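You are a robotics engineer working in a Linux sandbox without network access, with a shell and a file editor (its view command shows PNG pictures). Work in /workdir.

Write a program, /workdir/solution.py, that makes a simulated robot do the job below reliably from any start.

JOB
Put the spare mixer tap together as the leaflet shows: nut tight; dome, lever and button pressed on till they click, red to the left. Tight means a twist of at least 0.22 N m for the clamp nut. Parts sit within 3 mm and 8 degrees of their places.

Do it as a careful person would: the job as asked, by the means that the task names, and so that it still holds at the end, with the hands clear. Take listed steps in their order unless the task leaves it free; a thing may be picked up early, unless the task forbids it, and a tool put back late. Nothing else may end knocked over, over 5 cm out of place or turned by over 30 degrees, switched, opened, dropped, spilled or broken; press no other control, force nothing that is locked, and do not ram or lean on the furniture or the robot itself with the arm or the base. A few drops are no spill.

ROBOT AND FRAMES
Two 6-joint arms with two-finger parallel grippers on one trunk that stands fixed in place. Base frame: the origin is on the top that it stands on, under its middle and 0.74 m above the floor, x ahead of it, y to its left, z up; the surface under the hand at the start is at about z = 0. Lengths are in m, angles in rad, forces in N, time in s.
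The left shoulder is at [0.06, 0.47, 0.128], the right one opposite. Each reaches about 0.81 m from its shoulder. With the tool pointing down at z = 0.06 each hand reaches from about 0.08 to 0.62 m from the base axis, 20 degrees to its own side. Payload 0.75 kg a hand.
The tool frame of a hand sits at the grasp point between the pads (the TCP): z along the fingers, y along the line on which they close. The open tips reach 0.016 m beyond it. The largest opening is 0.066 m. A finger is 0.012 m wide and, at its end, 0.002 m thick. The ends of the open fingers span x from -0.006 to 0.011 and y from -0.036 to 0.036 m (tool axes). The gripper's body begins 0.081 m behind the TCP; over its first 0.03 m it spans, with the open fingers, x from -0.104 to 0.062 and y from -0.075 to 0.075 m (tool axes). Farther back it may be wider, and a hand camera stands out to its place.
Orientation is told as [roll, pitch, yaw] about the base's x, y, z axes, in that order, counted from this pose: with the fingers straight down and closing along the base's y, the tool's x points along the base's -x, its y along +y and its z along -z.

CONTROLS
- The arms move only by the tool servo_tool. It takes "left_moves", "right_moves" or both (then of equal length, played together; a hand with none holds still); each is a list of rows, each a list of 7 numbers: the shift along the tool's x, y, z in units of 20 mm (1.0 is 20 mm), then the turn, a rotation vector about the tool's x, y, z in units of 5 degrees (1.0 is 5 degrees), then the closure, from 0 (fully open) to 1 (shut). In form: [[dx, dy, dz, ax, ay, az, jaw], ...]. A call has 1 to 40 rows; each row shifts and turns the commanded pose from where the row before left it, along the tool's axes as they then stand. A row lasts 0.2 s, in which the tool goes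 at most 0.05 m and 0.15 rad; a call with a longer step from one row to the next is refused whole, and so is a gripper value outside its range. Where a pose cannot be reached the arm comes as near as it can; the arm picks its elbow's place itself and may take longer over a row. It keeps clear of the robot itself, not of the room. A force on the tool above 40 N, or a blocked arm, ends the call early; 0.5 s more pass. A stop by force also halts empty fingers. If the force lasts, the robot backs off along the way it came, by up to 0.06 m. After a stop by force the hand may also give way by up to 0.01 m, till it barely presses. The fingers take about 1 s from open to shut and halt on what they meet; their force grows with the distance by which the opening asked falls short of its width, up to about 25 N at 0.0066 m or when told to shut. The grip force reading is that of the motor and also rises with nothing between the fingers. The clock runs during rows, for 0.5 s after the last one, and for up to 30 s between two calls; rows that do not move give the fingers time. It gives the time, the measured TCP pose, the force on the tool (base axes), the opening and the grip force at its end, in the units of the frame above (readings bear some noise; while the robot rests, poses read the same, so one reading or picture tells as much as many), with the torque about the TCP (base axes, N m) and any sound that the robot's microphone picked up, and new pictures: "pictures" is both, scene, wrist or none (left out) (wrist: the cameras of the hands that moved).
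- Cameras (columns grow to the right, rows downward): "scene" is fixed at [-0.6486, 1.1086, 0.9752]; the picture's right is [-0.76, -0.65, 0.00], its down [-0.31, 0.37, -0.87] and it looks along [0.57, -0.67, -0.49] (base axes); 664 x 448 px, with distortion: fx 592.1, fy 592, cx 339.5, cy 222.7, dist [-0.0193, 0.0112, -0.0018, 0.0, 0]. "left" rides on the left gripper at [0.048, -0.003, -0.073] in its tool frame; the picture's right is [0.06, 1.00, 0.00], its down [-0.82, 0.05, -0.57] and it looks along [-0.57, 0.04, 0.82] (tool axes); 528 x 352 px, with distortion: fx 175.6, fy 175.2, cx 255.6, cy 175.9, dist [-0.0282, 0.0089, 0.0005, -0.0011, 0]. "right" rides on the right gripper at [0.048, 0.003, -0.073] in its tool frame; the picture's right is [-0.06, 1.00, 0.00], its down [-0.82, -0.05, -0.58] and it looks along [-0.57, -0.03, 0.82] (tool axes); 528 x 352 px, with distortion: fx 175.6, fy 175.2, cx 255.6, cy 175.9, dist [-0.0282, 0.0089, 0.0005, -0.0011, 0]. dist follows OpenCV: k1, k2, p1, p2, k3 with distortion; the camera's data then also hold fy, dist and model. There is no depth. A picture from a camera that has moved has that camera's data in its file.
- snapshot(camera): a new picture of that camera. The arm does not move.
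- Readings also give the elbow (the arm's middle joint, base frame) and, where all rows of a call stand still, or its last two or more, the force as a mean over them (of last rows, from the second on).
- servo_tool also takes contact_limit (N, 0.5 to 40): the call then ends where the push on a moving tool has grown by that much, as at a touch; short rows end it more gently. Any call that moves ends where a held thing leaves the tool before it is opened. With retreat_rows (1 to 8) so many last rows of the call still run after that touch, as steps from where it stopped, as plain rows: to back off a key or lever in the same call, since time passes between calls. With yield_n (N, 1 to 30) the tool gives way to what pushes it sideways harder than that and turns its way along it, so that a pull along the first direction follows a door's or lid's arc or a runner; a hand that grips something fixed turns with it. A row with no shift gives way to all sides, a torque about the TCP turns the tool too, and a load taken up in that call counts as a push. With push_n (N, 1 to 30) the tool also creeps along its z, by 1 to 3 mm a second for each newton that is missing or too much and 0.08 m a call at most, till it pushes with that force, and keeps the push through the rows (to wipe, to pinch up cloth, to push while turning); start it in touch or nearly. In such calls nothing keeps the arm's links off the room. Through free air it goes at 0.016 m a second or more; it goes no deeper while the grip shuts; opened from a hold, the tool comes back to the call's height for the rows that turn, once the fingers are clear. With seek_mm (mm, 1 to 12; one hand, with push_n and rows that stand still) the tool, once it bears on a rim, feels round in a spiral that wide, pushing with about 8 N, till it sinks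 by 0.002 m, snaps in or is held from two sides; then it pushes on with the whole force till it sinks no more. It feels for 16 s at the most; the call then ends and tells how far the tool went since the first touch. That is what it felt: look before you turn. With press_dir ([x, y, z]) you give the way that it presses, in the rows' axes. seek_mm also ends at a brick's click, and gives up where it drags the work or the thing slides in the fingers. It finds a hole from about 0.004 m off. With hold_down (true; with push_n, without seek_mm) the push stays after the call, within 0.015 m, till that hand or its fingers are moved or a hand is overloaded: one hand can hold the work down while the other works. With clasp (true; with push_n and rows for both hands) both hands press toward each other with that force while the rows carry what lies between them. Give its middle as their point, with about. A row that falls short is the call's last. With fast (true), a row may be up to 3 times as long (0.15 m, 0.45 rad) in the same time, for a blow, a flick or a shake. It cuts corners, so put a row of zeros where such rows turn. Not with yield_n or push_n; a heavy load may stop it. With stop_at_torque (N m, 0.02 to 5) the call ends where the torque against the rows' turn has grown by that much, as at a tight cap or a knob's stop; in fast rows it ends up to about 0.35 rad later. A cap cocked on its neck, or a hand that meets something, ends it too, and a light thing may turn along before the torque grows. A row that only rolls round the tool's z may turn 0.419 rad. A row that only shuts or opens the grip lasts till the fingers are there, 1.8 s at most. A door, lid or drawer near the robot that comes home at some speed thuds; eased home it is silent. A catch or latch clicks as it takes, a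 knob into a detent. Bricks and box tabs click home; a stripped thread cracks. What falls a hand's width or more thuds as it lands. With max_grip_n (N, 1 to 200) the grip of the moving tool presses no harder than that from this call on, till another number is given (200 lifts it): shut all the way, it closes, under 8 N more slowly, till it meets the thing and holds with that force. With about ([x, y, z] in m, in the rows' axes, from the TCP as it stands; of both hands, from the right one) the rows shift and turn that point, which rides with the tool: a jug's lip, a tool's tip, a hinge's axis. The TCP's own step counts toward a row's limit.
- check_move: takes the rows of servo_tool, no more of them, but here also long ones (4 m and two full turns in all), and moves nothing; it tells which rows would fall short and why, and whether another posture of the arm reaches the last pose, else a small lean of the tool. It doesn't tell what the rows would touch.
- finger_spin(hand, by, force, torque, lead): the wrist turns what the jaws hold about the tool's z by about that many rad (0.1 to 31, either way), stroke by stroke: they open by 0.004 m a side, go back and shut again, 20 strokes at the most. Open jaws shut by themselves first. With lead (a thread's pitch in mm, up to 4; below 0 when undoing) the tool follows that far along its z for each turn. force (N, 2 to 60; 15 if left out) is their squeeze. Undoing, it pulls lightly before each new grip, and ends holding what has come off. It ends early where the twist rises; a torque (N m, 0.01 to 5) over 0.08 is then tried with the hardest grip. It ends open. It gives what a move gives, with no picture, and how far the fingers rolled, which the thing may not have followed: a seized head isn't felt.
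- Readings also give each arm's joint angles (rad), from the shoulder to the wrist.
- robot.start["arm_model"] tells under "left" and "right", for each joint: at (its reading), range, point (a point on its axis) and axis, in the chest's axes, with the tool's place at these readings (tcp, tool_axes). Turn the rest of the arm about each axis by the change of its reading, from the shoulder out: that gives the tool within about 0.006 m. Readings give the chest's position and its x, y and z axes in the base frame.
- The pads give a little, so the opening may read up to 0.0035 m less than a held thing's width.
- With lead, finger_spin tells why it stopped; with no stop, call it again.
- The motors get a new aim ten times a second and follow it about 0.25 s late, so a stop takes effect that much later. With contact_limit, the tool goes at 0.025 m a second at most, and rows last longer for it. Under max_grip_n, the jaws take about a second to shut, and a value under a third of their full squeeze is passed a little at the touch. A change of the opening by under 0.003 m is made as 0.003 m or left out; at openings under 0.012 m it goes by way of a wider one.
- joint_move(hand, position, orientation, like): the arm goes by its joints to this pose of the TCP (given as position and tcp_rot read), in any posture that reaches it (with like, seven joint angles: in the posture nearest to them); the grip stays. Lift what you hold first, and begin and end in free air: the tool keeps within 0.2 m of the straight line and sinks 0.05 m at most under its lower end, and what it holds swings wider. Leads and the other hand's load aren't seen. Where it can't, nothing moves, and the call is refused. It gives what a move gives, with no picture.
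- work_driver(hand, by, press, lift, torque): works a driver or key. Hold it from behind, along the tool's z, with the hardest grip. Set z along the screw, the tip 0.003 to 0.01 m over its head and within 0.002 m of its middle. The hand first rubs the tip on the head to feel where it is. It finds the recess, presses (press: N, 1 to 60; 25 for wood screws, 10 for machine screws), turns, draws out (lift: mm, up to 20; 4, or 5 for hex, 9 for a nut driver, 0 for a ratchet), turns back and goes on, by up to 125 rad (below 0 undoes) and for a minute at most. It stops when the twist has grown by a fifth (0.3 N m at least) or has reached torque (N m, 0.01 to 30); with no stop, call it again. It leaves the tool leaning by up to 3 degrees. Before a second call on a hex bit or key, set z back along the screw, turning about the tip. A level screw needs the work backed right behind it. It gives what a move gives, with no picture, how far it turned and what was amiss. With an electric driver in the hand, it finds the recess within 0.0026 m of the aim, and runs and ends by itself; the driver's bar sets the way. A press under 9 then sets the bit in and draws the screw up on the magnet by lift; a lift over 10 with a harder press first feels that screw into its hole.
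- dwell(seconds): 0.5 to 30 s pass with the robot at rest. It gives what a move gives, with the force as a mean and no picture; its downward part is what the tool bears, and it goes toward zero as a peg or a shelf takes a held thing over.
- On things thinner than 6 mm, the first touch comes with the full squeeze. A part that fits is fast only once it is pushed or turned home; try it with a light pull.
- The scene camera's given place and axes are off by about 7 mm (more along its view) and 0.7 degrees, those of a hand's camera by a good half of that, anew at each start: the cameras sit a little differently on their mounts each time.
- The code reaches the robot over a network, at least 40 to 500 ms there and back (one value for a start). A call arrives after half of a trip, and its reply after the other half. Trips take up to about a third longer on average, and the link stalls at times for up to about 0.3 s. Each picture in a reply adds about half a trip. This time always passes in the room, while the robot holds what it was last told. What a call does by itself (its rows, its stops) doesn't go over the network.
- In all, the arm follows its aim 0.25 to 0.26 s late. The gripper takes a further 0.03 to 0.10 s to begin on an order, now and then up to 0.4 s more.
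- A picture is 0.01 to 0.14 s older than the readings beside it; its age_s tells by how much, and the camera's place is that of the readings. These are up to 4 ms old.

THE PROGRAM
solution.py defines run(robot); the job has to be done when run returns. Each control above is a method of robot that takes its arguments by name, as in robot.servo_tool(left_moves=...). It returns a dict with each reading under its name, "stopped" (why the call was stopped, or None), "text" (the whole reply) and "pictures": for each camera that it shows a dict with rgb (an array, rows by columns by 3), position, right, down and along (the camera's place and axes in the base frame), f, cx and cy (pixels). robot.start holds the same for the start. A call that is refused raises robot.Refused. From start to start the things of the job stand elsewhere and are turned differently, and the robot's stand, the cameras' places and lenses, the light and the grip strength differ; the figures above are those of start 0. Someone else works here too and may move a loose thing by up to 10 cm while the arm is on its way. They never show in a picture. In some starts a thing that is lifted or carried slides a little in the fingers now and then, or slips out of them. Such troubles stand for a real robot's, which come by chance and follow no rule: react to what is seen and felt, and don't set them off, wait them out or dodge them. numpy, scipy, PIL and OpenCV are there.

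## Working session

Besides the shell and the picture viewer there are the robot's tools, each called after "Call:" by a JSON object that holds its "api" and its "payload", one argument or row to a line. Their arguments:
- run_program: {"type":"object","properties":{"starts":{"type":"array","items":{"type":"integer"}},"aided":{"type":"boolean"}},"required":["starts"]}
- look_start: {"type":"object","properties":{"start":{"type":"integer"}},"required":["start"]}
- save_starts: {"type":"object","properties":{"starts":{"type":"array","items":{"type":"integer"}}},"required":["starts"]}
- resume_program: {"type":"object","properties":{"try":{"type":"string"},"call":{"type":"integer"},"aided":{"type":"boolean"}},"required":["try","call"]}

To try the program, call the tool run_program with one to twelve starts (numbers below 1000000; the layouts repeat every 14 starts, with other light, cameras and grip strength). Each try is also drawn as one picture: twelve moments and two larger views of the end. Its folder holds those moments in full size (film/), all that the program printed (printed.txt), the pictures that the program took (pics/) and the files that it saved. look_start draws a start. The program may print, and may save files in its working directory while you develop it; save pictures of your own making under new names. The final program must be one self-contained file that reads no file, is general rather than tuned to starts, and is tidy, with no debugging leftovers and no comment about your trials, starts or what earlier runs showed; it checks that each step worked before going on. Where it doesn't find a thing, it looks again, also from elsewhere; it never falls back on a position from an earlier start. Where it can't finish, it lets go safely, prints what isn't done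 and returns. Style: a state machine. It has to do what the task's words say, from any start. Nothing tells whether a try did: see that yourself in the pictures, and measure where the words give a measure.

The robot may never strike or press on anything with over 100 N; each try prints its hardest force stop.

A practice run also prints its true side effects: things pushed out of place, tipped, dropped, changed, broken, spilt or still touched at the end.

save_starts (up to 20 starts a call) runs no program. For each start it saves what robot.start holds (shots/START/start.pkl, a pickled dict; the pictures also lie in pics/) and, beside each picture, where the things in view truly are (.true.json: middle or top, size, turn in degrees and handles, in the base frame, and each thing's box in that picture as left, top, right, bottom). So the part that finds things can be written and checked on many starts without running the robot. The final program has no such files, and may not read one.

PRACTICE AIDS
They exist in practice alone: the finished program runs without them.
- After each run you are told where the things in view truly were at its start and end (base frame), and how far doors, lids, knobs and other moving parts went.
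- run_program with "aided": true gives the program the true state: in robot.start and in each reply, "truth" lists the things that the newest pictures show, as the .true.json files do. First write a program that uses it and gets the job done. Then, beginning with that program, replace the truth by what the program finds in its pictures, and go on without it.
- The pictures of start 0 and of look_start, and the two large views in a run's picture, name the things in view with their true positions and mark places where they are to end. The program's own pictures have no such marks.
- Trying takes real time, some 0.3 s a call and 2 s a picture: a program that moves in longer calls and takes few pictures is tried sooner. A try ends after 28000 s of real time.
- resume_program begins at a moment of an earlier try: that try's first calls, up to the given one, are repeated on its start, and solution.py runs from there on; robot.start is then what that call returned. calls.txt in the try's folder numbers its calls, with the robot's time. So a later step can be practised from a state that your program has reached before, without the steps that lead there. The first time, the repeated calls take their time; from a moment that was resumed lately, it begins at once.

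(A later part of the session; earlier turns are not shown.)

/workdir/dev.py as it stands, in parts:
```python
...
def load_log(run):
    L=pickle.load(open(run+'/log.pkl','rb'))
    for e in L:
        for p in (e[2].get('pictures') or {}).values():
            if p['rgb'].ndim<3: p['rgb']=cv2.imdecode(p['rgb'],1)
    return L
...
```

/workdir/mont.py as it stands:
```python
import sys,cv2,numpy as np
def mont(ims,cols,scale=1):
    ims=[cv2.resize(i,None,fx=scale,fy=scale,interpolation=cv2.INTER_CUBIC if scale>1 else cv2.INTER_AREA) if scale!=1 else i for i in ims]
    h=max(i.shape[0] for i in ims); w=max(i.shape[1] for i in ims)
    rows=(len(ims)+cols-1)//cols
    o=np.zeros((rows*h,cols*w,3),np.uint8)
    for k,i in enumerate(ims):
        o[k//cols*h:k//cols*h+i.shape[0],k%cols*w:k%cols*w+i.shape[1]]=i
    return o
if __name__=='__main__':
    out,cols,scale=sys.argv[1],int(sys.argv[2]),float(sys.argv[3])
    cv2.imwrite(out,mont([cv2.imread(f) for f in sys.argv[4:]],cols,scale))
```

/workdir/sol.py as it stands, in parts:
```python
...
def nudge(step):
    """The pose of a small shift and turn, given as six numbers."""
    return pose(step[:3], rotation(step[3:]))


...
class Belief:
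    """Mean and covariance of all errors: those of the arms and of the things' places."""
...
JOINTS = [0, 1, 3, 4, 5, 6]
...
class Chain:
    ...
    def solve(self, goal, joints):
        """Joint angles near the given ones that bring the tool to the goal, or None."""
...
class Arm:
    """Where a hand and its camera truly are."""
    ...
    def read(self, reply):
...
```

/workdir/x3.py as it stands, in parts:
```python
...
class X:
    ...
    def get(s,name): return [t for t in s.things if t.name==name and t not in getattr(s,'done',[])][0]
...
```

```bash
cd /workdir && cut -c1-230 runs/013_start0/printed.txt | head -125; ls runs/013_start0 | tr '\n' ' '
```

```text
0 t=0 look l {'tray': 0.93, 'body': 0.83} cam moved [ 2.65  8.01  1.35  0.68  0.89 -0.2 ]
0 t=0 look r {'tray': 0.97, 'body': 0.85} cam moved [ 2.73 -3.97  7.44  0.82  3.1  -1.12]
1 t=3 pick base seal [-58.36   5.  ]
3 t=7 look l {'tray': 1.0, 'body': 0.82, 'seal': 0.77} cam moved [ 3.35 -1.39 -1.    0.27  0.28 -0.36]
5 t=10 look l {'tray': 1.0, 'body': 0.79, 'seal': 0.79, 'ring': 1.0} cam moved [ 0.66 -0.44  1.1   0.13  0.03 -0.07]
5 t=10 err [-0.93  0.38 -3.17 -0.14  0.32  0.11]
7 t=13 look l {'tray': 1.0, 'body': 0.83, 'seal': 0.79} cam moved [-0.11 -0.2   0.49  0.23  0.26  0.02]
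7 t=13 err [-0.21 -0.82 -1.56 -0.32 -0.09  0.19]
8 t=14   settle [-2.83  3.59 -7.01  0.54  0.32  0.2 ] lead 8.5
9 t=15   settle [-0.98  0.81  0.01  0.41  0.2  -0.43] lead 8.4
10 t=16   settle [ 0.7  -0.5   1.64 -0.4   0.09  0.04] lead 6.7
11 t=17   settle [ 1.6  -0.69  2.04 -0.45  0.07  0.04] lead 4.7
13 t=19 look l {'tray': 0.96, 'body': 0.77, 'seal': 0.76} cam moved [ 0.32 -0.11  0.39  0.13  0.04 -0.  ]
13 t=19   settle [ 2.16 -2.53  1.5  -1.1  -0.3   0.04] lead 2.8
14 t=20   settle [-0.15 -0.14  1.37 -0.36  0.03  0.05] lead 1.4
15 t=20   settle [-0.41 -0.02  1.28 -0.26 -0.12  0.19] lead 0.2
16 t=21   settle [-0.2  -0.42  1.27 -0.35 -0.18  0.19] lead -1.1
18 t=24 grip 53.8 5.2
19 t=25 look l {'tray': 0.95, 'body': 0.86, 'seal': 0.74} cam moved [-0.11 -0.02  0.14  0.02  0.02 -0.04]
19 t=25 in hand [ 0.49  0.02 13.71]
   >> 20 servo_tool ['stopped in row 5 (left hand): the held thing left the tool; the commanded pose is now the measured one']
21 t=28 look l {'tray': 0.95, 'body': 0.84, 'seal': 0.08, 'ring': 1.0} cam moved [ 0.37  0.17 -0.04  0.01  0.05  0.05]
21 t=28 in hand [ 0.48  0.02 13.72] tilt 0.31145143126782404 20.2
21 t=28    truth base seal [0.241, 0.176, 0.014] [0.012, 0.016] -87.0 0 est [242.01 175.    45.91] [-89.03   0.31]
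23 t=33 look l {'tray': 0.97, 'body': 0.77, 'seal': 0.08} cam moved [-0.81 -2.05 -2.32  0.3   0.37 -0.01]
23 t=33   on body [  1.83   2.61 130.51] tilt [-0.1   0.62] yaw 64.6 sd [0.4  0.37 0.53 1.77 1.79 1.85] lead -2.5 [2.0, -3.8, -0.2]
23 t=33    truth base seal [0.241, 0.176, 0.014] [0.012, 0.016] -87.0 0 est [351.93  -7.19 130.53] [-88.62   0.56]
25 t=36 look l {'tray': 0.97, 'body': 0.82, 'seal': 0.08} cam moved [-0.34  0.1  -0.08  0.02  0.01  0.03]
25 t=36   on body [  0.76   1.14 116.08] tilt [-0.08  0.46] yaw 64.7 sd [0.38 0.35 0.51 1.77 1.78 1.85] lead -3.8 [1.7, -4.5, -0.3]
26 t=37   on body [  0.59   1.22 113.49] tilt [-0.08  0.52] yaw 64.7 sd [0.4  0.37 0.52 1.77 1.78 1.85] lead -4.3 [11.5, -20.5, 5.4]
27 t=38 look l {'tray': 0.97, 'body': 0.81, 'seal': 0.05} cam moved [-0.17  0.09 -0.06  0.   -0.    0.01]
27 t=38   on body [  0.62   1.   113.32] tilt [-0.08  0.53] yaw 64.7 sd [0.38 0.35 0.49 1.77 1.78 1.85] lead -4.4 [10.9, -19.4, 5.2]
28 t=38   on body [ -0.28  -0.76 107.85] tilt [-0.17  0.92] yaw 64.7 sd [0.41 0.38 0.51 1.77 1.78 1.85] lead -8.7 [13.2, -23.9, 4.9]
29 t=39 look l {'tray': 1.0, 'body': 0.75, 'seal': 0.32} cam moved [ 0.05 -0.04 -0.23 -0.   -0.01  0.02]
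29 t=39   on body [ -0.42  -0.87 107.44] tilt [-0.17  1.03] yaw 64.7 sd [0.38 0.35 0.49 1.77 1.78 1.85] lead -8.9 [13.2, -22.3, 4.8]
30 t=40   on body [ -0.41  -1.11 107.58] tilt [-0.06  0.52] yaw 64.7 sd [0.41 0.39 0.52 1.77 1.78 1.85] lead -12.4 [15.3, -25.7, 3.8]
31 t=41 look l {'tray': 1.0, 'body': 0.79, 'seal': 0.29} cam moved [ 0.01  0.09 -0.1  -0.02  0.01 -0.01]
31 t=41   on body [ -0.43  -1.14 107.59] tilt [-0.09  0.51] yaw 64.7 sd [0.38 0.35 0.49 1.77 1.78 1.85] lead -12.3 [14.4, -24.8, 3.1]
32 t=42   on body [ -0.44  -1.34 107.38] tilt [-0.08  0.4 ] yaw 64.7 sd [0.39 0.36 0.5  1.77 1.78 1.85] lead -10.9 [-1.7, 1.9, -6.6]
33 t=44   on body [ -0.64   1.63 107.72] tilt [-0.  -0.4] yaw 64.7 sd [0.41 0.38 0.52 1.77 1.78 1.85] lead -3.0 [10.8, -18.5, 4.6]
34 t=44 look l {'tray': 0.97, 'body': 0.75, 'seal': 0.16} cam moved [-0.05 -0.11  0.08  0.01 -0.   -0.  ]
34 t=44   on body [ -0.53   1.59 107.69] tilt [ 0.   -0.39] yaw 64.7 sd [0.37 0.35 0.49 1.77 1.78 1.85] lead -3.1 [11.2, -16.3, 4.9]
35 t=47   on body [-0.47  1.72 85.2 ] tilt [ 0.03 -0.57] yaw 64.8 sd [0.48 0.46 0.57 1.77 1.79 1.85] lead -2.9 [13.3, -21.5, 7.4]
36 t=48   on body [-0.58  4.25 83.27] tilt [ 0.24 -2.17] yaw 64.7 sd [0.54 0.52 0.61 1.78 1.79 1.85] lead 10.5 [12.9, -21.1, 12.5]
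37 t=51   on body [-0.7   5.69 83.15] tilt [ 0.43 -4.75] yaw 64.7 sd [0.62 0.59 0.67 1.78 1.79 1.85] lead 38.8 [6.3, -10.5, 29.7]
   >> 38 servo_tool ['stopped in row 6 (left hand): the force on the tool passed its limit at 41 N (the readings are from after the stop); the commanded pose is now the measured one']
38 t=53   on body [-0.7   6.14 83.58] tilt [ 0.42 -5.67] yaw 64.8 sd [0.65 0.62 0.69 1.78 1.79 1.85] lead 7.1 [0.8, -3.5, 0.1]
39 t=54 look l {'tray': 0.94, 'body': 0.83, 'seal': 0.14} cam moved [-0.13  0.03 -0.19 -0.03  0.02 -0.04]
39 t=54   on body [-0.44  6.06 83.39] tilt [ 0.38 -5.68] yaw 64.8 sd [0.37 0.34 0.49 1.77 1.78 1.85] lead 7.1 [-1.1, -0.7, 0.8]
39 t=54    truth base seal [0.241, 0.176, 0.014] [0.012, 0.016] -87.0 0 est [355.36  -9.21  83.47] [-88.48   5.81]
42 t=63 look l {'tray': 0.96, 'body': 0.29, 'seal': 0.06} cam moved [ 0.    0.11  0.1  -0.02 -0.08 -0.01]
42 t=63    truth base seal [0.241, 0.176, 0.014] [0.012, 0.016] -87.0 0 est [352.27  -4.08  30.07] [-88.48   0.11]
42 t=63    truth tap body [0.357, -0.006, 0.054] [0.0, 0.108] -154.0 0 est [352.28  -4.14   0.07] [-153.28    0.11]
43 t=67 pick chrome plinth [51.89  5.  ]
45 t=70 look r {'tray': 0.98, 'body': 0.57, 'plinth': 0.95} cam moved [-0.2   2.1  -0.12 -0.46 -0.35  0.55]
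47 t=73 look r {'tray': 1.0, 'body': 0.83, 'plinth': 0.59, 'nut': 1.0, 'lever': 0.69} cam moved [-0.99 -2.51  0.66  0.14  0.18 -0.22]
47 t=73 err [ 0.26  2.08 -0.62 -0.13 -0.26  0.55]
49 t=76 look r {'tray': 1.0, 'body': 0.85, 'plinth': 0.57, 'nut': 1.0, 'lever': 0.65} cam moved [ 0.68 -0.81 -0.07  0.08  0.14  0.09]
49 t=76 err [-0.04  1.49  1.19  0.01 -0.45  0.26]
50 t=77   settle [-2.15 -2.83 -5.83 -0.67  0.25  0.24] lead 4.8
51 t=78   settle [-0.52 -1.19 -0.41 -0.51  0.25  0.06] lead 5.2
52 t=79   settle [-0.63 -1.18 -0.21 -0.51  0.25  0.06] lead 5.4
53 t=80   settle [-0.64 -1.17 -0.2  -0.6   0.32  0.06] lead 5.6
55 t=82 look r {'tray': 0.74, 'body': 0.86, 'plinth': 0.56, 'lever': 0.77} cam moved [ 0.74  0.97 -0.34  0.12  0.06  0.03]
55 t=82   settle [-0.4  -0.9   0.15 -0.09  0.06 -0.3 ] lead 5.7
56 t=82   settle [-0.4  -0.78  0.16 -0.05  0.1  -0.29] lead 5.5
57 t=84 grip 54.699999999999996 12.2
58 t=85 look r {'tray': 0.21, 'body': 0.83, 'plinth': 0.86, 'lever': 0.3} cam moved [-0.01 -0.07 -0.09  0.02  0.01  0.06]
58 t=85 in hand [ 5.52 -0.26 18.58]
60 t=88 look r {'tray': 0.5, 'body': 0.84, 'plinth': 0.8, 'lever': 0.54} cam moved [ 0.72 -0.28  1.   -0.16  0.    0.18]
60 t=88 in hand [ 5.81 -0.16 18.1 ] tilt 1.097103226834815 54.699999999999996
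60 t=88    truth chrome plinth [0.25, -0.232, 0.046] [0.041, 0.052] -92.0 0 est [ 249.62 -231.42   42.9 ] [-90.95   1.1 ]
62 t=94 look r {'tray': 0.84, 'body': 0.37, 'plinth': 0.16} cam moved [-0.83  1.43 -1.94 -0.12  0.3  -0.1 ]
62 t=94   on body [ -1.77  -1.41 133.  ] tilt [-0.23  0.04] yaw 67.4 sd [0.74 1.01 0.83 0.48 0.51 1.85] lead -0.3 [5.2, 8.4, 1.6]
62 t=94    truth chrome plinth [0.351, -0.005, 0.138] [0.132, 0.144] -91.0 1 est [353.64  -1.99 133.15] [-85.89   0.35]
64 t=96 look r {'tray': 0.83, 'body': 0.39, 'seal': 0.19, 'plinth': 0.2} cam moved [-0.25 -0.1  -0.29  0.05  0.05 -0.04]
64 t=96   on body [ -0.82  -1.07 117.33] tilt [-0.18  0.02] yaw 67.6 sd [0.65 0.95 0.74 0.48 0.51 1.85] lead -2.4 [-1.2, -2.9, -3.5]
65 t=98   on body [ -0.81  -0.85 114.83] tilt [-0.18  0.02] yaw 67.6 sd [0.66 0.95 0.74 0.48 0.51 1.85] lead -1.6 [7.5, 15.0, 4.8]
66 t=98 look r {'tray': 0.82, 'body': 0.39, 'seal': 0.26, 'plinth': 0.24} cam moved [-0.07 -0.17 -0.23  0.06  0.04 -0.06]
66 t=98   on body [ -0.49  -0.89 113.82] tilt [-0.19  0.09] yaw 67.5 sd [0.59 0.91 0.68 0.47 0.51 1.85] lead -2.4 [7.7, 13.6, 3.6]
67 t=100   on body [ -0.02  -0.53 111.04] tilt [-0.34  0.  ] yaw 67.5 sd [0.6  0.91 0.68 0.47 0.51 1.85] lead -3.4 [8.5, 15.0, 3.6]
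68 t=100 look r {'tray': 0.84, 'body': 0.44, 'seal': 0.22, 'plinth': 0.23} cam moved [ 0.04 -0.08 -0.12  0.02  0.04 -0.06]
68 t=100   on body [  0.04  -0.36 110.81] tilt [-0.36  0.04] yaw 67.4 sd [0.56 0.87 0.64 0.47 0.5  1.85] lead -3.5 [8.4, 15.0, 2.6]
69 t=101   on body [ -0.17   0.25 107.9 ] tilt [-0.26 -0.09] yaw 67.9 sd [0.57 0.88 0.65 0.47 0.51 1.85] lead -6.6 [12.0, 21.9, 6.1]
70 t=102 look r {'tray': 0.84, 'body': 0.23, 'seal': 0.14, 'plinth': 0.17} cam moved [ 0.15 -0.26 -0.25  0.08  0.07 -0.04]
70 t=102   on body [ -0.03   0.45 107.68] tilt [-0.28  0.01] yaw 67.9 sd [0.51 0.81 0.61 0.46 0.5  1.85] lead -6.6 [11.9, 20.4, 4.1]
71 t=103   on body [ -0.27   0.44 107.77] tilt [-0.23  0.04] yaw 67.9 sd [0.52 0.81 0.61 0.46 0.5  1.85] lead -4.9 [8.8, 16.1, 2.7]
72 t=104   on body [ -1.06   0.14 106.74] tilt [0.76 0.63] yaw 67.9 sd [0.56 0.83 0.64 0.46 0.51 1.85] lead 2.0 [10.2, 17.9, 9.0]
73 t=105 look r {'tray': 0.88, 'body': 0.2, 'seal': 0.22, 'plinth': 0.26} cam moved [-0.25 -0.11 -0.18  0.03  0.01 -0.04]
73 t=105   on body [ -0.84   0.1  106.58] tilt [0.82 0.69] yaw 67.9 sd [0.52 0.78 0.6  0.45 0.5  1.85] lead 2.0 [9.5, 18.1, 7.5]
74 t=108   on body [-1.32 -0.12 94.56] tilt [1.88 1.17] yaw 67.9 sd [0.59 0.82 0.65 0.46 0.51 1.85] lead 11.6 [4.9, 9.6, 6.7]
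75 t=110   on body [-2.98  0.64 77.43] tilt [2.7 1.2] yaw 68.3 sd [0.65 0.86 0.69 0.46 0.51 1.85] lead 19.1 [4.9, 7.9, 11.0]
76 t=113   on body [-3.78  1.25 59.39] tilt [3.   1.45] yaw 68.0 sd [0.7  0.9  0.72 0.47 0.51 1.85] lead 23.5 [2.6, 4.5, 12.1]
77 t=115   on body [-4.83  3.49 39.25] tilt [3.02 1.22] yaw 68.0 sd [0.74 0.93 0.75 0.47 0.52 1.86] lead 23.7 [2.2, 0.8, 16.0]
78 t=115 look r {'tray': 0.88, 'body': 0.4, 'seal': 0.12, 'plinth': 0.2} cam moved [0.02 0.02 0.08 0.03 0.02 0.  ]
78 t=115   on body [-5.07  3.35 38.12] tilt [3.21 1.38] yaw 68.0 sd [0.68 0.82 0.66 0.46 0.51 1.85] lead 22.5 [5.4, 5.2, 15.3]
78 t=115    truth chrome plinth [0.354, -0.007, 0.106] [0.086, 0.126] -90.0 27 est [358.67  -4.99  38.27] [-85.25   3.35]
81 t=121 look r {'tray': 0.89, 'body': 0.26, 'seal': 0.12, 'plinth': 0.28} cam moved [-0.27 -0.14 -0.3   0.06  0.1  -0.2 ]
81 t=121    truth chrome plinth [0.353, -0.007, 0.106] [0.087, 0.126] -89.0 29 est [352.65  -4.29  34.15] [-85.25   0.15]
81 t=121    truth tap body [0.357, -0.006, 0.054] [0.0, 0.108] -154.0 0 est [352.61  -4.37   0.15] [-153.26    0.15]
82 t=126 pick bearing ring [-47.46   5.  ]
84 t=129 look l {'tray': 1.0, 'body': 0.52, 'ring': 1.0} cam moved [ 0.83 -1.32 -0.95  0.23  0.05 -0.4 ]
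86 t=132 look l {'tray': 0.97, 'body': 0.53, 'ring': 1.0, 'spout': 0.79} cam moved [ 0.06  0.22  0.68  0.13  0.03 -0.03]
86 t=132 err [ 0.12  1.09 -4.42  0.19  0.06 -0.19]
88 t=135 look l {'tray': 1.0, 'body': 0.55, 'ring': 1.0, 'spout': 0.55} cam moved [-0.13  0.51  0.51  0.03  0.07 -0.07]
88 t=135 err [ 0.57  0.53 -2.19  0.24  0.05 -0.15]
89 t=136   settle [-2.72  3.63 -8.22  1.04  0.81 -0.16] lead 10.1
90 t=138   settle [-0.15  0.64  0.64  0.19  0.13  0.46] lead 9.4
91 t=138   settle [-0.14  0.24  1.04  0.2   0.13  0.46] lead 8.3
92 t=140   settle [ 0.07 -0.36  1.34  0.15  0.09  0.46] lead 6.9
94 t=141 look l {'tray': 0.94, 'body': 0.47, 'ring': 1.0, 'spout': 0.57} cam moved [ 0.18  0.13  0.1  -0.01  0.01 -0.05]
94 t=141   settle [ 0.65 -1.14  1.48 -0.17 -0.24  0.5 ] lead 5.3
95 t=142   settle [ 1.46 -2.44  1.55 -0.35 -0.54 -0.41] lead 3.7
96 t=143   settle [ 1.25 -2.35  1.46 -0.38 -0.42 -0.02] lead 2.1
97 t=144   settle [-0.57 -0.56 -0.5  -0.13 -0.18 -0.08] lead 2.8
98 t=146 grip 52.2 9.4
99 t=146 look l {'tray': 1.0, 'body': 0.46, 'ring': 1.0, 'spout': 0.41} cam moved [-0.02 -0.13  0.05 -0.01  0.01  0.04]
99 t=146 in hand [ 3.79  0.06 15.16]
101 t=150 look l {'tray': 1.0, 'body': 0.38, 'ring': 1.0, 'spout': 0.74} cam moved [ 0.29 -0.35 -0.18 -0.06  0.12 -0.  ]
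101 t=150 in hand [ 3.85 -0.02 14.96] tilt 0.4732572263639246 52.2
101 t=150    truth bearing ring [0.33, 0.176, 0.055] [0.052, 0.057] -89.0 0 est [329.85 176.13  51.98] [-88.97   0.47]
103 t=155 look l {'tray': 0.96, 'body': 0.22, 'seal': 0.05, 'plinth': 0.32, 'ring': 0.72} cam moved [ 0.52 -0.07  0.12  0.03 -0.21  0.24]
103 t=155   on body [ -1.81   1.45 139.81] tilt [ 0.42 -0.3 ] yaw 54.2 sd [0.65 0.75 0.72 0.33 0.35 1.85] lead 3.6 [10.2, -16.9, 6.1]
103 t=155    truth bearing ring [0.354, -0.005, 0.141] [0.138, 0.144] -100.0 1 est [355.54  -4.5  139.98] [-99.18   0.51]
105 t=158 look l {'tray': 1.0, 'body': 0.21, 'seal': 0.11, 'plinth': 0.3, 'ring': 0.3} cam moved [-0.02  0.02  0.24 -0.    0.    0.05]
calls.txt film film.png log.pkl o_000.jpg o_003.jpg o_005.jpg o_007.jpg o_013.jpg o_019.jpg o_021.jpg o_023.jpg o_025.jpg o_027.jpg o_029.jpg o_031.jpg o_034.jpg o_039.jpg o_042.jpg o_045.jpg o_047.jpg o_049.jpg o_055.jpg o_058.jpg o_060.jpg o_062.jpg o_064.jpg o_066.jpg o_068.jpg o_070.jpg o_073.jpg o_078.jpg o_081.jpg o_084.jpg o_086.jpg o_088.jpg o_094.jpg o_099.jpg o_101.jpg o_103.jpg o_105.jpg o_107.jpg o_109.jpg o_111.jpg o_114.jpg o_119.jpg o_122.jpg pics printed.txt solution.py 
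```

```bash
cd /workdir && R=runs/013_start0; python3 mont.py v/a.png 3 0.55 $R/o_{013,019,021,055,058,060,062,066,070,073,099,103}.jpg
```

```text
(no output)
```

View /workdir/v/a.png

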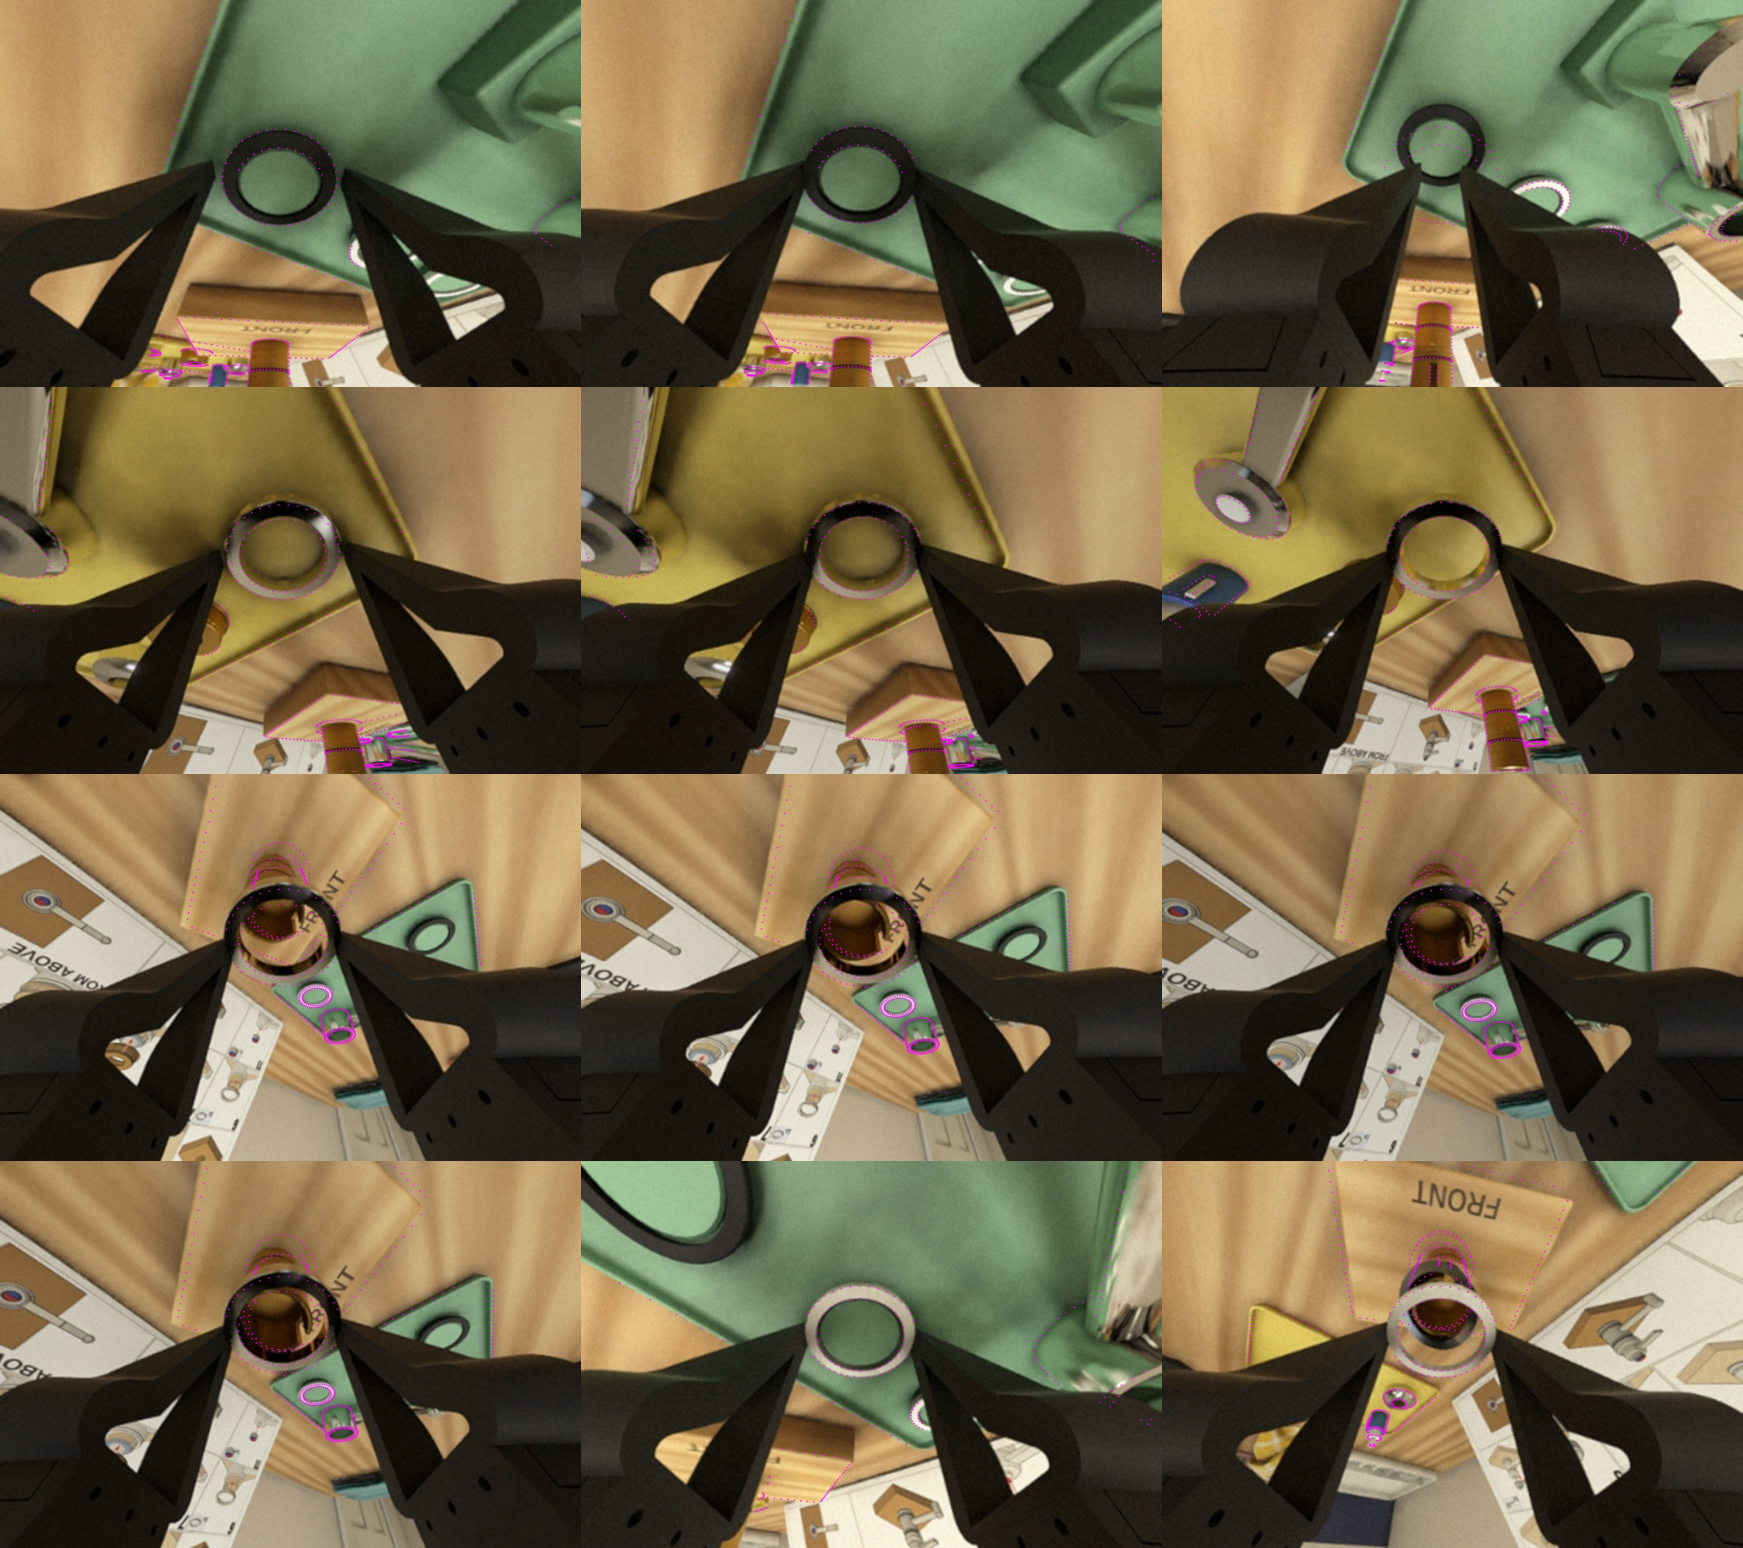

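```bash
cd /workdir && cat > lagp.py <<'E'
import sys
from sol import *
exec(open('dev.py').read())
def series(run,side):
    L=load_log(run); st=L[0][2]; a=Arm(st,side,Belief()); cmd=a.reading; qc=a.joints.copy(); out=[]; t0=0
    for i,(n,k,r,note) in enumerate(L[1:],1):
        rows=k.get(side+'_moves') if n=='servo_tool' else None; Q=[]
        for row in rows or []:
            cmd=cmd@nudge(np.r_[np.array(row[:3])*20,np.radians(np.array(row[3:6])*5)]); q=a.chain.solve(cmd,qc); qc=qc if q is None else q; Q.append(qc)
        a.read(r); reset='now the measured' in r['text'] and (rows is not None)
        if reset or n not in('servo_tool','snapshot','dwell'): cmd=a.reading; qc=a.joints.copy()
        out.append(dict(i=i,t=r['time_s'],Q=Q,qc=qc,q=a.joints.copy(),coarse=np.array(r[side+'_joint angles'])[JOINTS],reset=reset,open=a.opening,loads=a.loads,pic=bool(r['pictures']),force=r[side+'_force']))
    return a,out
if __name__=='__main__':
    np.set_printoptions(precision=1,suppress=True,linewidth=220,formatter={'float':'{:6.1f}'.format})
    a,o=series(sys.argv[1],sys.argv[2]); lo,hi=int(sys.argv[3]),int(sys.argv[4])
    for p,e in zip(o,o[1:]):
        if lo<=e['i']<=hi: print('%3d %5.1f %2d'%(e['i'],e['t']-p['t'],len(e['Q'])),'dcmd',np.clip((e['qc']-p['qc'])*1e3,-999,999),'dq',np.clip((e['q']-p['q'])*1e3,-999,999),'lag',(e['qc']-e['q'])*1e3,'c',(e['coarse']-e['q'])*1e3,'%.1f'%e['open'])
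E
python3 lagp.py runs/013_start0 left 2 35; python3 lagp.py runs/013_start0 right 44 71
```

```text
  2   3.4 14 dcmd [ 123.5 -358.4  798.2   -2.2 -560.1 -891.9] dq [ 121.5 -353.8  795.0   -5.7 -558.4 -891.2] lag [   2.3   -6.8    4.1    3.4   -0.5   -0.4] c [   1.2   -0.0    0.7    0.4    0.8    0.9] 65.9
  3   0.8  1 dcmd [   0.0    0.0    0.0    0.0    0.0    0.0] dq [   0.3   -0.2    0.2   -0.0   -0.0    0.3] lag [   2.0   -6.6    3.9    3.5   -0.5   -0.7] c [   0.9    0.2    0.5   -1.5    0.8    0.6] 65.9
  4   1.8  5 dcmd [   6.4   71.6  130.4   -2.8 -206.4   13.7] dq [   9.5   60.9  132.6   -5.3 -202.3   15.9] lag [  -1.1    4.1    1.7    5.9   -4.5   -2.9] c [   0.4    0.2   -0.1   -1.2    1.2    0.7] 65.9
  5   0.8  1 dcmd [   0.0    0.0    0.0    0.0    0.0    0.0] dq [  -0.0    0.2    0.2   -0.0   -0.3    0.0] lag [  -1.1    3.9    1.5    5.9   -4.2   -2.9] c [   0.4    0.1   -0.2   -1.2    1.5    0.7] 65.9
  6   2.2  7 dcmd [  -0.7   60.9   54.5    1.0 -115.0   -0.1] dq [  -3.3   61.6   55.1    3.7 -114.8   -6.7] lag [   1.5    3.2    1.0    3.2   -4.4    3.6] c [  -0.4    1.4    0.7    0.1   -0.7    0.4] 65.9
  7   0.8  1 dcmd [   0.0    0.0    0.0    0.0    0.0    0.0] dq [   0.2    0.2   -0.3   -0.0    0.1    0.2] lag [   1.3    3.0    1.3    3.3   -4.5    3.5] c [  -0.5    1.2   -1.0    2.1   -0.8    0.2] 65.9
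  8   1.3  3 dcmd [   1.7   36.9   17.1   -0.5  -53.8    2.3] dq [  -1.0   25.4    4.5    2.1  -45.9   -2.3] lag [   4.1   14.5   14.0    0.7  -12.3    8.0] c [   0.5   -0.2   -1.4   -2.0    3.2    2.5] 65.9
  9   1.1  2 dcmd [   1.6   11.9   13.0   -0.7  -13.9    5.5] dq [   0.6    8.0   18.5   -0.8  -23.5   12.2] lag [   5.1   18.3    8.4    0.8   -2.7    1.3] c [  -0.1    0.8   -1.0   -1.3    1.7    0.3] 65.9
 10   0.8  1 dcmd [   1.1    1.4   -2.5   -0.2    9.1   -6.3] dq [   5.2    4.8   -0.8   -7.4    9.2    1.7] lag [   0.9   14.8    6.6    8.0   -2.7   -6.7] c [   0.7    1.0   -0.2   -0.8   -0.5    0.6] 65.9
 11   0.8  1 dcmd [  -0.8   -2.1   -4.1    0.1    6.3   -0.9] dq [   2.1   -0.3    2.1   -0.3   -0.7    2.3] lag [  -2.0   13.0    0.4    8.5    4.3  -10.0] c [  -0.4    1.2   -2.2   -0.5    2.3    0.3] 65.9
 12   0.8  1 dcmd [  -2.4   -1.7   -6.6    0.3    8.2   -2.7] dq [  -0.9   -0.8   -0.4    0.8   12.1   -1.6] lag [  -3.5   12.1   -5.7    7.9    0.4  -11.0] c [   0.5    2.0   -1.9   -1.3    0.2    1.9] 65.9
 13   0.9  1 dcmd [   0.0    0.0    0.0    0.0    0.0    0.0] dq [   0.0    0.4   -1.0    0.0    0.6    0.0] lag [  -3.6   11.7   -4.8    7.9   -0.2  -11.1] c [   0.5    1.6   -0.9   -1.3   -0.4    1.8] 65.9
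 14   0.9  1 dcmd [  -4.6   -6.0    3.3    8.1  -16.5   -9.1] dq [  -3.4    1.4   -1.6    2.7  -13.9   -5.2] lag [  -4.8    4.3    0.1   13.4   -2.8  -15.0] c [   0.8    0.2   -1.3    0.0    1.5    0.0] 65.9
 15   0.8  1 dcmd [   0.5   -3.0   -1.7   -0.1    4.7    0.6] dq [  -2.6    0.4   -1.0    5.2    0.5   -8.4] lag [  -1.7    0.9   -0.6    8.1    1.4   -6.1] c [  -0.6   -0.1   -0.4   -0.2   -1.0    1.4] 65.9
 16   0.8  1 dcmd [   0.9   -3.3   -0.8   -0.1    4.1    1.0] dq [  -0.1   -0.2    0.1    0.1    2.1   -0.2] lag [  -0.7   -2.2   -1.6    7.9    3.5   -4.9] c [  -0.4    0.1   -0.5   -0.3    0.9    1.6] 65.9
 17   0.8  1 dcmd [   1.0   -2.3   -2.2   -0.1    4.5    1.1] dq [   0.5   -0.3   -0.8    0.2    8.0    0.3] lag [  -0.2   -4.2   -3.1    7.5   -0.0   -4.1] c [  -0.9    0.3    0.3    1.5   -0.1   -0.7] 65.9
 18   2.4  1 dcmd [   0.0    0.0    0.0    0.0    0.0    0.0] dq [  -0.1   -0.6   -1.4    3.8    4.0   -7.8] lag [  -0.1   -3.6   -1.6    3.8   -4.0    3.7] c [  -0.8   -1.0    0.7    0.8   -1.1    0.1] 53.8
 19   0.8  1 dcmd [   0.0    0.0    0.0    0.0    0.0    0.0] dq [  -0.2    0.1   -0.9   -0.3    0.9    1.9] lag [   0.2   -3.6   -0.7    4.1   -4.9    1.7] c [  -0.6   -1.1    1.6    1.0   -2.0   -1.8] 53.8
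 20   2.2  8 dcmd [   1.6  -69.7  -40.4  -13.0  113.5    3.5] dq [   1.8  -73.3  -41.1   -8.9  108.6    5.3] lag [   0.0    0.0    0.0    0.0    0.0    0.0] c [  -0.4   -0.7    0.7    2.0   -0.6   -2.1] 35.2
 21   0.9  1 dcmd [   0.0    0.0    0.0    0.0    0.0    0.0] dq [  -0.3    0.4   -0.5    4.2    0.0   -5.0] lag [   0.3   -0.4    0.5   -4.2   -0.0    5.0] c [  -0.1   -1.1    1.2    0.7   -0.6   -0.1] 20.2
 22   4.4 18 dcmd [  -4.6  636.0 -999.0    7.8  674.5   -3.6] dq [  -5.0  662.4 -999.0    3.8  684.6   -2.9] lag [   0.6  -26.8   17.0   -0.2  -10.2    4.3] c [  -0.1    1.5   -1.7    1.0    0.8   -1.2] 0.0
 23   0.8  1 dcmd [   0.0    0.0    0.0    0.0    0.0    0.0] dq [  -0.1   -0.5    0.5    0.0   -0.0   -0.1] lag [   0.7  -26.3   16.4   -0.2  -10.2    4.4] c [   0.0    1.9   -2.2    1.0    0.8   -1.1] 0.0
 24   1.6  4 dcmd [  -3.8  -13.2   67.5   -1.4  -58.6   -4.2] dq [  -2.1  -13.0   71.6    0.2  -59.6   -1.9] lag [  -0.9  -26.6   12.3   -1.8   -9.2    2.1] c [   0.2   -3.1    3.2    0.8   -2.6   -0.2] 0.0
 25   0.8  1 dcmd [   0.0    0.0    0.0    0.0    0.0    0.0] dq [  -0.4   -2.1    3.5    0.0   -3.5   -0.4] lag [  -0.5  -24.5    8.8   -1.8   -5.7    2.5] c [  -1.4   -1.0   -0.4    0.8    0.9    0.2] 0.0
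 26   1.0  1 dcmd [  -1.3   -5.1   16.0    0.1  -10.9   -1.2] dq [  -0.3    1.3    6.3    0.0   -6.6   -0.3] lag [  -1.5  -30.8   18.4   -1.7  -10.0    1.6] c [  -1.1   -2.3    2.3    0.7   -0.5    0.5] 0.0
 27   0.8  1 dcmd [   0.0    0.0    0.0    0.0    0.0    0.0] dq [  -0.1   -0.5    1.2    0.0   -0.7   -0.1] lag [  -1.4  -30.3   17.2   -1.7   -9.3    1.7] c [  -1.0   -1.8    1.1    0.7    0.2    0.6] 0.0
 28   0.9  1 dcmd [  -1.0   -4.2   11.8    0.1   -7.6   -1.0] dq [  -2.4   -1.4   20.3    1.3  -12.0   -2.4] lag [  -0.1  -33.2    8.7   -3.0   -4.9    3.1] c [   0.4   -0.4   -0.2   -0.6    0.2    1.0] 0.0
 29   0.8  1 dcmd [   0.0    0.0    0.0    0.0    0.0    0.0] dq [  -0.2    1.2   -1.6    0.0    2.4   -0.2] lag [   0.1  -34.3   10.3   -3.0   -7.3    3.3] c [   0.6   -1.6    3.4   -0.7   -2.2    1.2] 0.0
 30   1.2  2 dcmd [   1.7  -14.4   14.7   -2.6  -17.0    3.6] dq [   0.4  -11.2   20.0   -1.2  -17.8    0.6] lag [   1.4  -37.5    5.0   -4.5   -6.6    6.4] c [   0.1   -0.4    0.3    0.5   -0.4    0.6] 0.0
 31   0.8  1 dcmd [   0.0    0.0    0.0    0.0    0.0    0.0] dq [  -0.0   -0.0   -0.3    0.0    0.3   -0.0] lag [   1.4  -37.5    5.3   -4.5   -6.9    6.4] c [   0.1   -0.4    2.7    0.5   -2.7    0.6] 0.0
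 32   0.9  1 dcmd [   0.8    4.3   -2.3   -0.1   -2.0    0.8] dq [  -0.0   -3.2    6.5   -0.0   -5.3   -0.0] lag [   2.2  -30.0   -3.5   -4.5   -3.6    7.2] c [   0.1    0.8   -3.8    0.5    2.6    0.6] 0.0
 33   1.3  3 dcmd [   0.8    4.7   16.3   -0.1  -21.0    1.0] dq [   0.1   -0.0   -0.3   -0.2  -13.7    0.2] lag [   2.8  -25.3   13.1   -4.4  -10.8    7.9] c [   0.0    0.8   -3.6    0.7    2.3    0.5] 0.0
 34   0.8  1 dcmd [   0.0    0.0    0.0    0.0    0.0    0.0] dq [   0.1   -0.7    1.6   -0.0   -0.9    0.1] lag [   2.8  -24.6   11.5   -4.4  -10.0    7.9] c [  -0.1    1.5   -3.1    0.7    3.2    0.4] 0.0
 35   2.4  8 dcmd [   0.1    1.1   73.7   -0.1  -74.8    0.8] dq [   0.2    2.5   70.8   -0.2  -76.3    1.5] lag [   2.7  -26.0   14.5   -4.3   -8.5    7.2] c [  -0.2    1.0   -0.9    1.0    1.5   -1.1] 0.0
 44   2.3  8 dcmd [ 118.2  226.6  132.4    0.8 -447.3 -188.1] dq [ 119.2  236.7  126.1   -0.7 -441.9 -188.8] lag [   4.2   -1.4   -0.9   -4.2   -0.3    0.6] c [  -0.3   -0.2    2.3   -0.3    0.1    0.9] 65.9
 45   0.8  1 dcmd [   0.0    0.0    0.0    0.0    0.0    0.0] dq [   0.8   -0.5    0.7   -1.2   -2.2    1.5] lag [   3.4   -0.8   -1.7   -3.0    1.9   -0.9] c [   0.9    0.3    1.6    0.9    0.2   -0.5] 65.9
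 46   1.7  5 dcmd [ -11.1   93.7  122.8    9.7 -214.9   -3.8] dq [  -7.6   91.8  121.3    6.3 -213.0    1.5] lag [  -0.2    1.1   -0.1    0.4   -0.0   -6.2] c [   1.5   -1.5    0.3   -0.4    0.3    2.9] 65.9
 47   0.8  1 dcmd [   0.0    0.0    0.0    0.0    0.0    0.0] dq [   0.3   -0.2    0.2   -0.0   -0.0    0.3] lag [  -0.4    1.2   -0.4    0.5   -0.0   -6.5] c [   1.2   -1.3    0.1   -0.4    0.3    0.6] 65.9
 48   2.2  7 dcmd [   6.8   77.4   44.0   -6.8 -121.5    6.9] dq [   3.2   79.8   44.2   -1.2 -121.1   -0.4] lag [   3.1   -1.1   -0.6   -5.1   -0.4    0.8] c [  -1.0   -0.1    1.9    0.8    0.4    0.0] 65.9
 49   0.8  1 dcmd [   0.0    0.0    0.0    0.0    0.0    0.0] dq [   0.4    0.2   -0.7   -0.0    0.5    0.4] lag [   2.7   -1.4    0.1   -5.0   -0.9    0.4] c [  -1.4   -0.3    0.6    0.9   -0.1   -0.4] 65.9
 50   1.4  3 dcmd [   3.2   38.2   12.2   -0.5  -50.6    3.6] dq [   5.0   24.5    5.1   -3.6  -46.5    7.0] lag [   0.9   12.3    7.2   -1.9   -5.0   -3.0] c [  -0.4    1.1    0.5   -0.5    1.4    0.6] 65.9
 51   1.0  2 dcmd [   2.1   13.6    7.8   -5.6   -9.8    1.9] dq [   1.7    8.7   12.8   -2.3  -19.6    0.0] lag [   1.3   17.1    2.2   -5.3    4.8   -1.1] c [  -1.1   -0.6    1.7    1.7   -0.0   -0.4] 65.9
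 52   0.9  1 dcmd [  -0.9   -1.6    4.1    0.1   -2.5   -0.9] dq [  -0.3    0.7    0.0    0.0   -0.7   -0.3] lag [   0.7   14.8    6.3   -5.2    3.0   -1.8] c [  -0.8   -1.3    1.7   -0.3   -1.3   -0.2] 65.9
 53   0.8  1 dcmd [  -0.7   -2.3    4.1    0.1   -1.8   -0.7] dq [  -0.0   -1.0    1.5   -0.1   -2.5    0.1] lag [   0.1   13.4    8.8   -5.1    3.7   -2.6] c [  -0.8   -0.3    0.2   -0.2    1.2   -0.3] 65.9
 54   0.8  1 dcmd [   0.8    3.5   -4.6   -3.0   12.7    1.8] dq [   1.3    0.1   -0.5   -5.2    9.3   -1.0] lag [  -0.5   16.9    4.7   -2.9    7.1    0.1] c [  -0.1   -0.4    0.7   -0.0   -1.1    0.7] 65.9
 55   0.8  1 dcmd [   0.0    0.0    0.0    0.0    0.0    0.0] dq [   0.3    0.8   -1.3    0.0    2.5    0.2] lag [  -0.8   16.1    6.0   -2.9    4.6   -0.1] c [  -0.4   -1.2    1.9   -0.0   -1.5    0.5] 65.9
 56   1.0  1 dcmd [  -0.7   -2.5    2.6    0.1   -0.2   -0.7] dq [   0.5   -0.2    0.3   -1.6   -0.1    1.7] lag [  -1.9   13.9    8.3   -1.2    4.5   -2.6] c [  -0.9   -1.0    1.6    1.6   -1.5   -1.3] 65.9
 57   1.6  1 dcmd [   0.0    0.0    0.0    0.0    0.0    0.0] dq [  -5.4    0.3    0.2   -5.3   -0.7   -1.3] lag [   3.4   13.5    8.1    4.1    5.2   -1.3] c [   1.5   -1.3    1.4   -0.1   -0.8   -0.0] 54.7
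 58   0.9  1 dcmd [   0.0    0.0    0.0    0.0    0.0    0.0] dq [   0.3    0.1    0.3   -0.1   -0.4    0.4] lag [   3.2   13.4    7.8    4.2    5.6   -1.6] c [   1.2   -1.4    1.1    0.0   -0.4   -0.4] 54.7
 59   2.3  8 dcmd [  -2.7 -107.0  -61.6   -2.0  143.3   -1.0] dq [   1.0  -87.5  -52.4    4.3  143.0   -1.8] lag [  -0.5   -6.1   -1.4   -2.1    5.9   -0.9] c [  -1.8   -0.9    1.5    2.8   -0.4   -2.6] 54.7
 60   0.9  1 dcmd [   0.0    0.0    0.0    0.0    0.0    0.0] dq [   0.0    0.2    0.2   -0.0   -0.4    0.0] lag [  -0.5   -6.3   -1.6   -2.1    6.3   -0.9] c [  -1.8   -1.1    1.3    2.8    0.0   -2.6] 54.7
 61   5.0 20 dcmd [ 106.5  720.4 -999.0   18.7  684.0    2.2] dq [ 103.0  737.6 -999.0   14.6  702.8    3.3] lag [   3.0  -23.5   18.1    2.0  -12.5   -2.0] c [  -0.8    1.3   -0.1    0.2    1.2    1.1] 53.8
 62   0.8  1 dcmd [   0.0    0.0    0.0    0.0    0.0    0.0] dq [  -0.3    1.4   -2.7    2.0    0.3   -0.3] lag [   3.3  -24.8   20.9   -0.0  -12.8   -1.7] c [  -0.5   -0.1    2.6    0.1   -1.2    1.4] 53.8
 63   1.7  5 dcmd [  -3.3   -8.3   59.8   -1.3  -54.8   -7.3] dq [   0.3  -10.2   72.1   -1.4  -62.1   -4.1] lag [  -0.3  -22.9    8.5    0.0   -5.5   -4.9] c [  -0.8   -0.8   -0.5    1.5   -0.1    0.6] 53.8
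 64   0.8  1 dcmd [   0.0    0.0    0.0    0.0    0.0    0.0] dq [   0.1    0.6   -3.3   -0.0    2.8   -0.0] lag [  -0.4  -23.5   11.8    0.0   -8.3   -4.8] c [  -0.9   -1.4    1.8    1.5    0.1    0.6] 53.8
 65   1.2  2 dcmd [  -0.8   -5.8   21.3    0.1  -15.5   -0.8] dq [  -0.4   -0.9   10.0    0.0   -9.1    0.0] lag [  -0.9  -28.3   23.1    0.1  -14.7   -5.7] c [  -0.6   -0.4   -0.2    1.5   -0.8    0.6] 53.8
 66   0.8  1 dcmd [   0.0    0.0    0.0    0.0    0.0    0.0] dq [   0.3   -0.6    3.8   -0.0   -3.1    0.4] lag [  -1.2  -27.7   19.3    0.1  -11.6   -6.1] c [  -0.9    0.2    0.0    1.6    0.4    0.1] 53.8
 67   1.0  1 dcmd [  -0.8   -3.8   12.7    0.1   -8.9   -0.8] dq [  -0.2    0.2    8.8    0.0   -6.0    0.1] lag [  -1.8  -31.6   23.2    0.2  -14.6   -7.0] c [  -0.7    0.0    1.2    1.5   -0.7    0.1] 53.8
 68   0.8  1 dcmd [   0.0    0.0    0.0    0.0    0.0    0.0] dq [  -0.1   -0.4    1.1    0.0   -0.7   -0.1] lag [  -1.7  -31.2   22.1    0.2  -13.9   -6.9] c [  -0.6   -1.5    0.1    1.5    0.0    0.1] 53.8
 69   1.0  1 dcmd [   0.6   -8.9   15.6   -2.5  -14.3   -7.3] dq [  -0.3   -1.1   11.7   -2.0  -10.9   -8.6] lag [  -0.9  -39.1   26.1   -0.2  -17.3   -5.7] c [  -0.3   -0.5   -0.6   -0.4    1.0   -0.3] 53.8
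 70   0.8  1 dcmd [   0.0    0.0    0.0    0.0    0.0    0.0] dq [   0.1   -0.7    1.2   -0.0   -0.5    0.1] lag [  -0.9  -38.4   24.8   -0.2  -16.7   -5.8] c [  -0.4   -0.8    0.2   -0.4    1.5   -0.4] 53.8
 71   0.9  1 dcmd [   0.6    0.8    4.3   -0.1   -5.0    0.6] dq [  -0.2   -0.1   -0.2    0.0   -0.8   -0.2] lag [  -0.1  -37.5   29.2   -0.3  -20.9   -5.0] c [  -0.2   -0.7    1.3   -0.4    0.3   -0.2] 53.8
```

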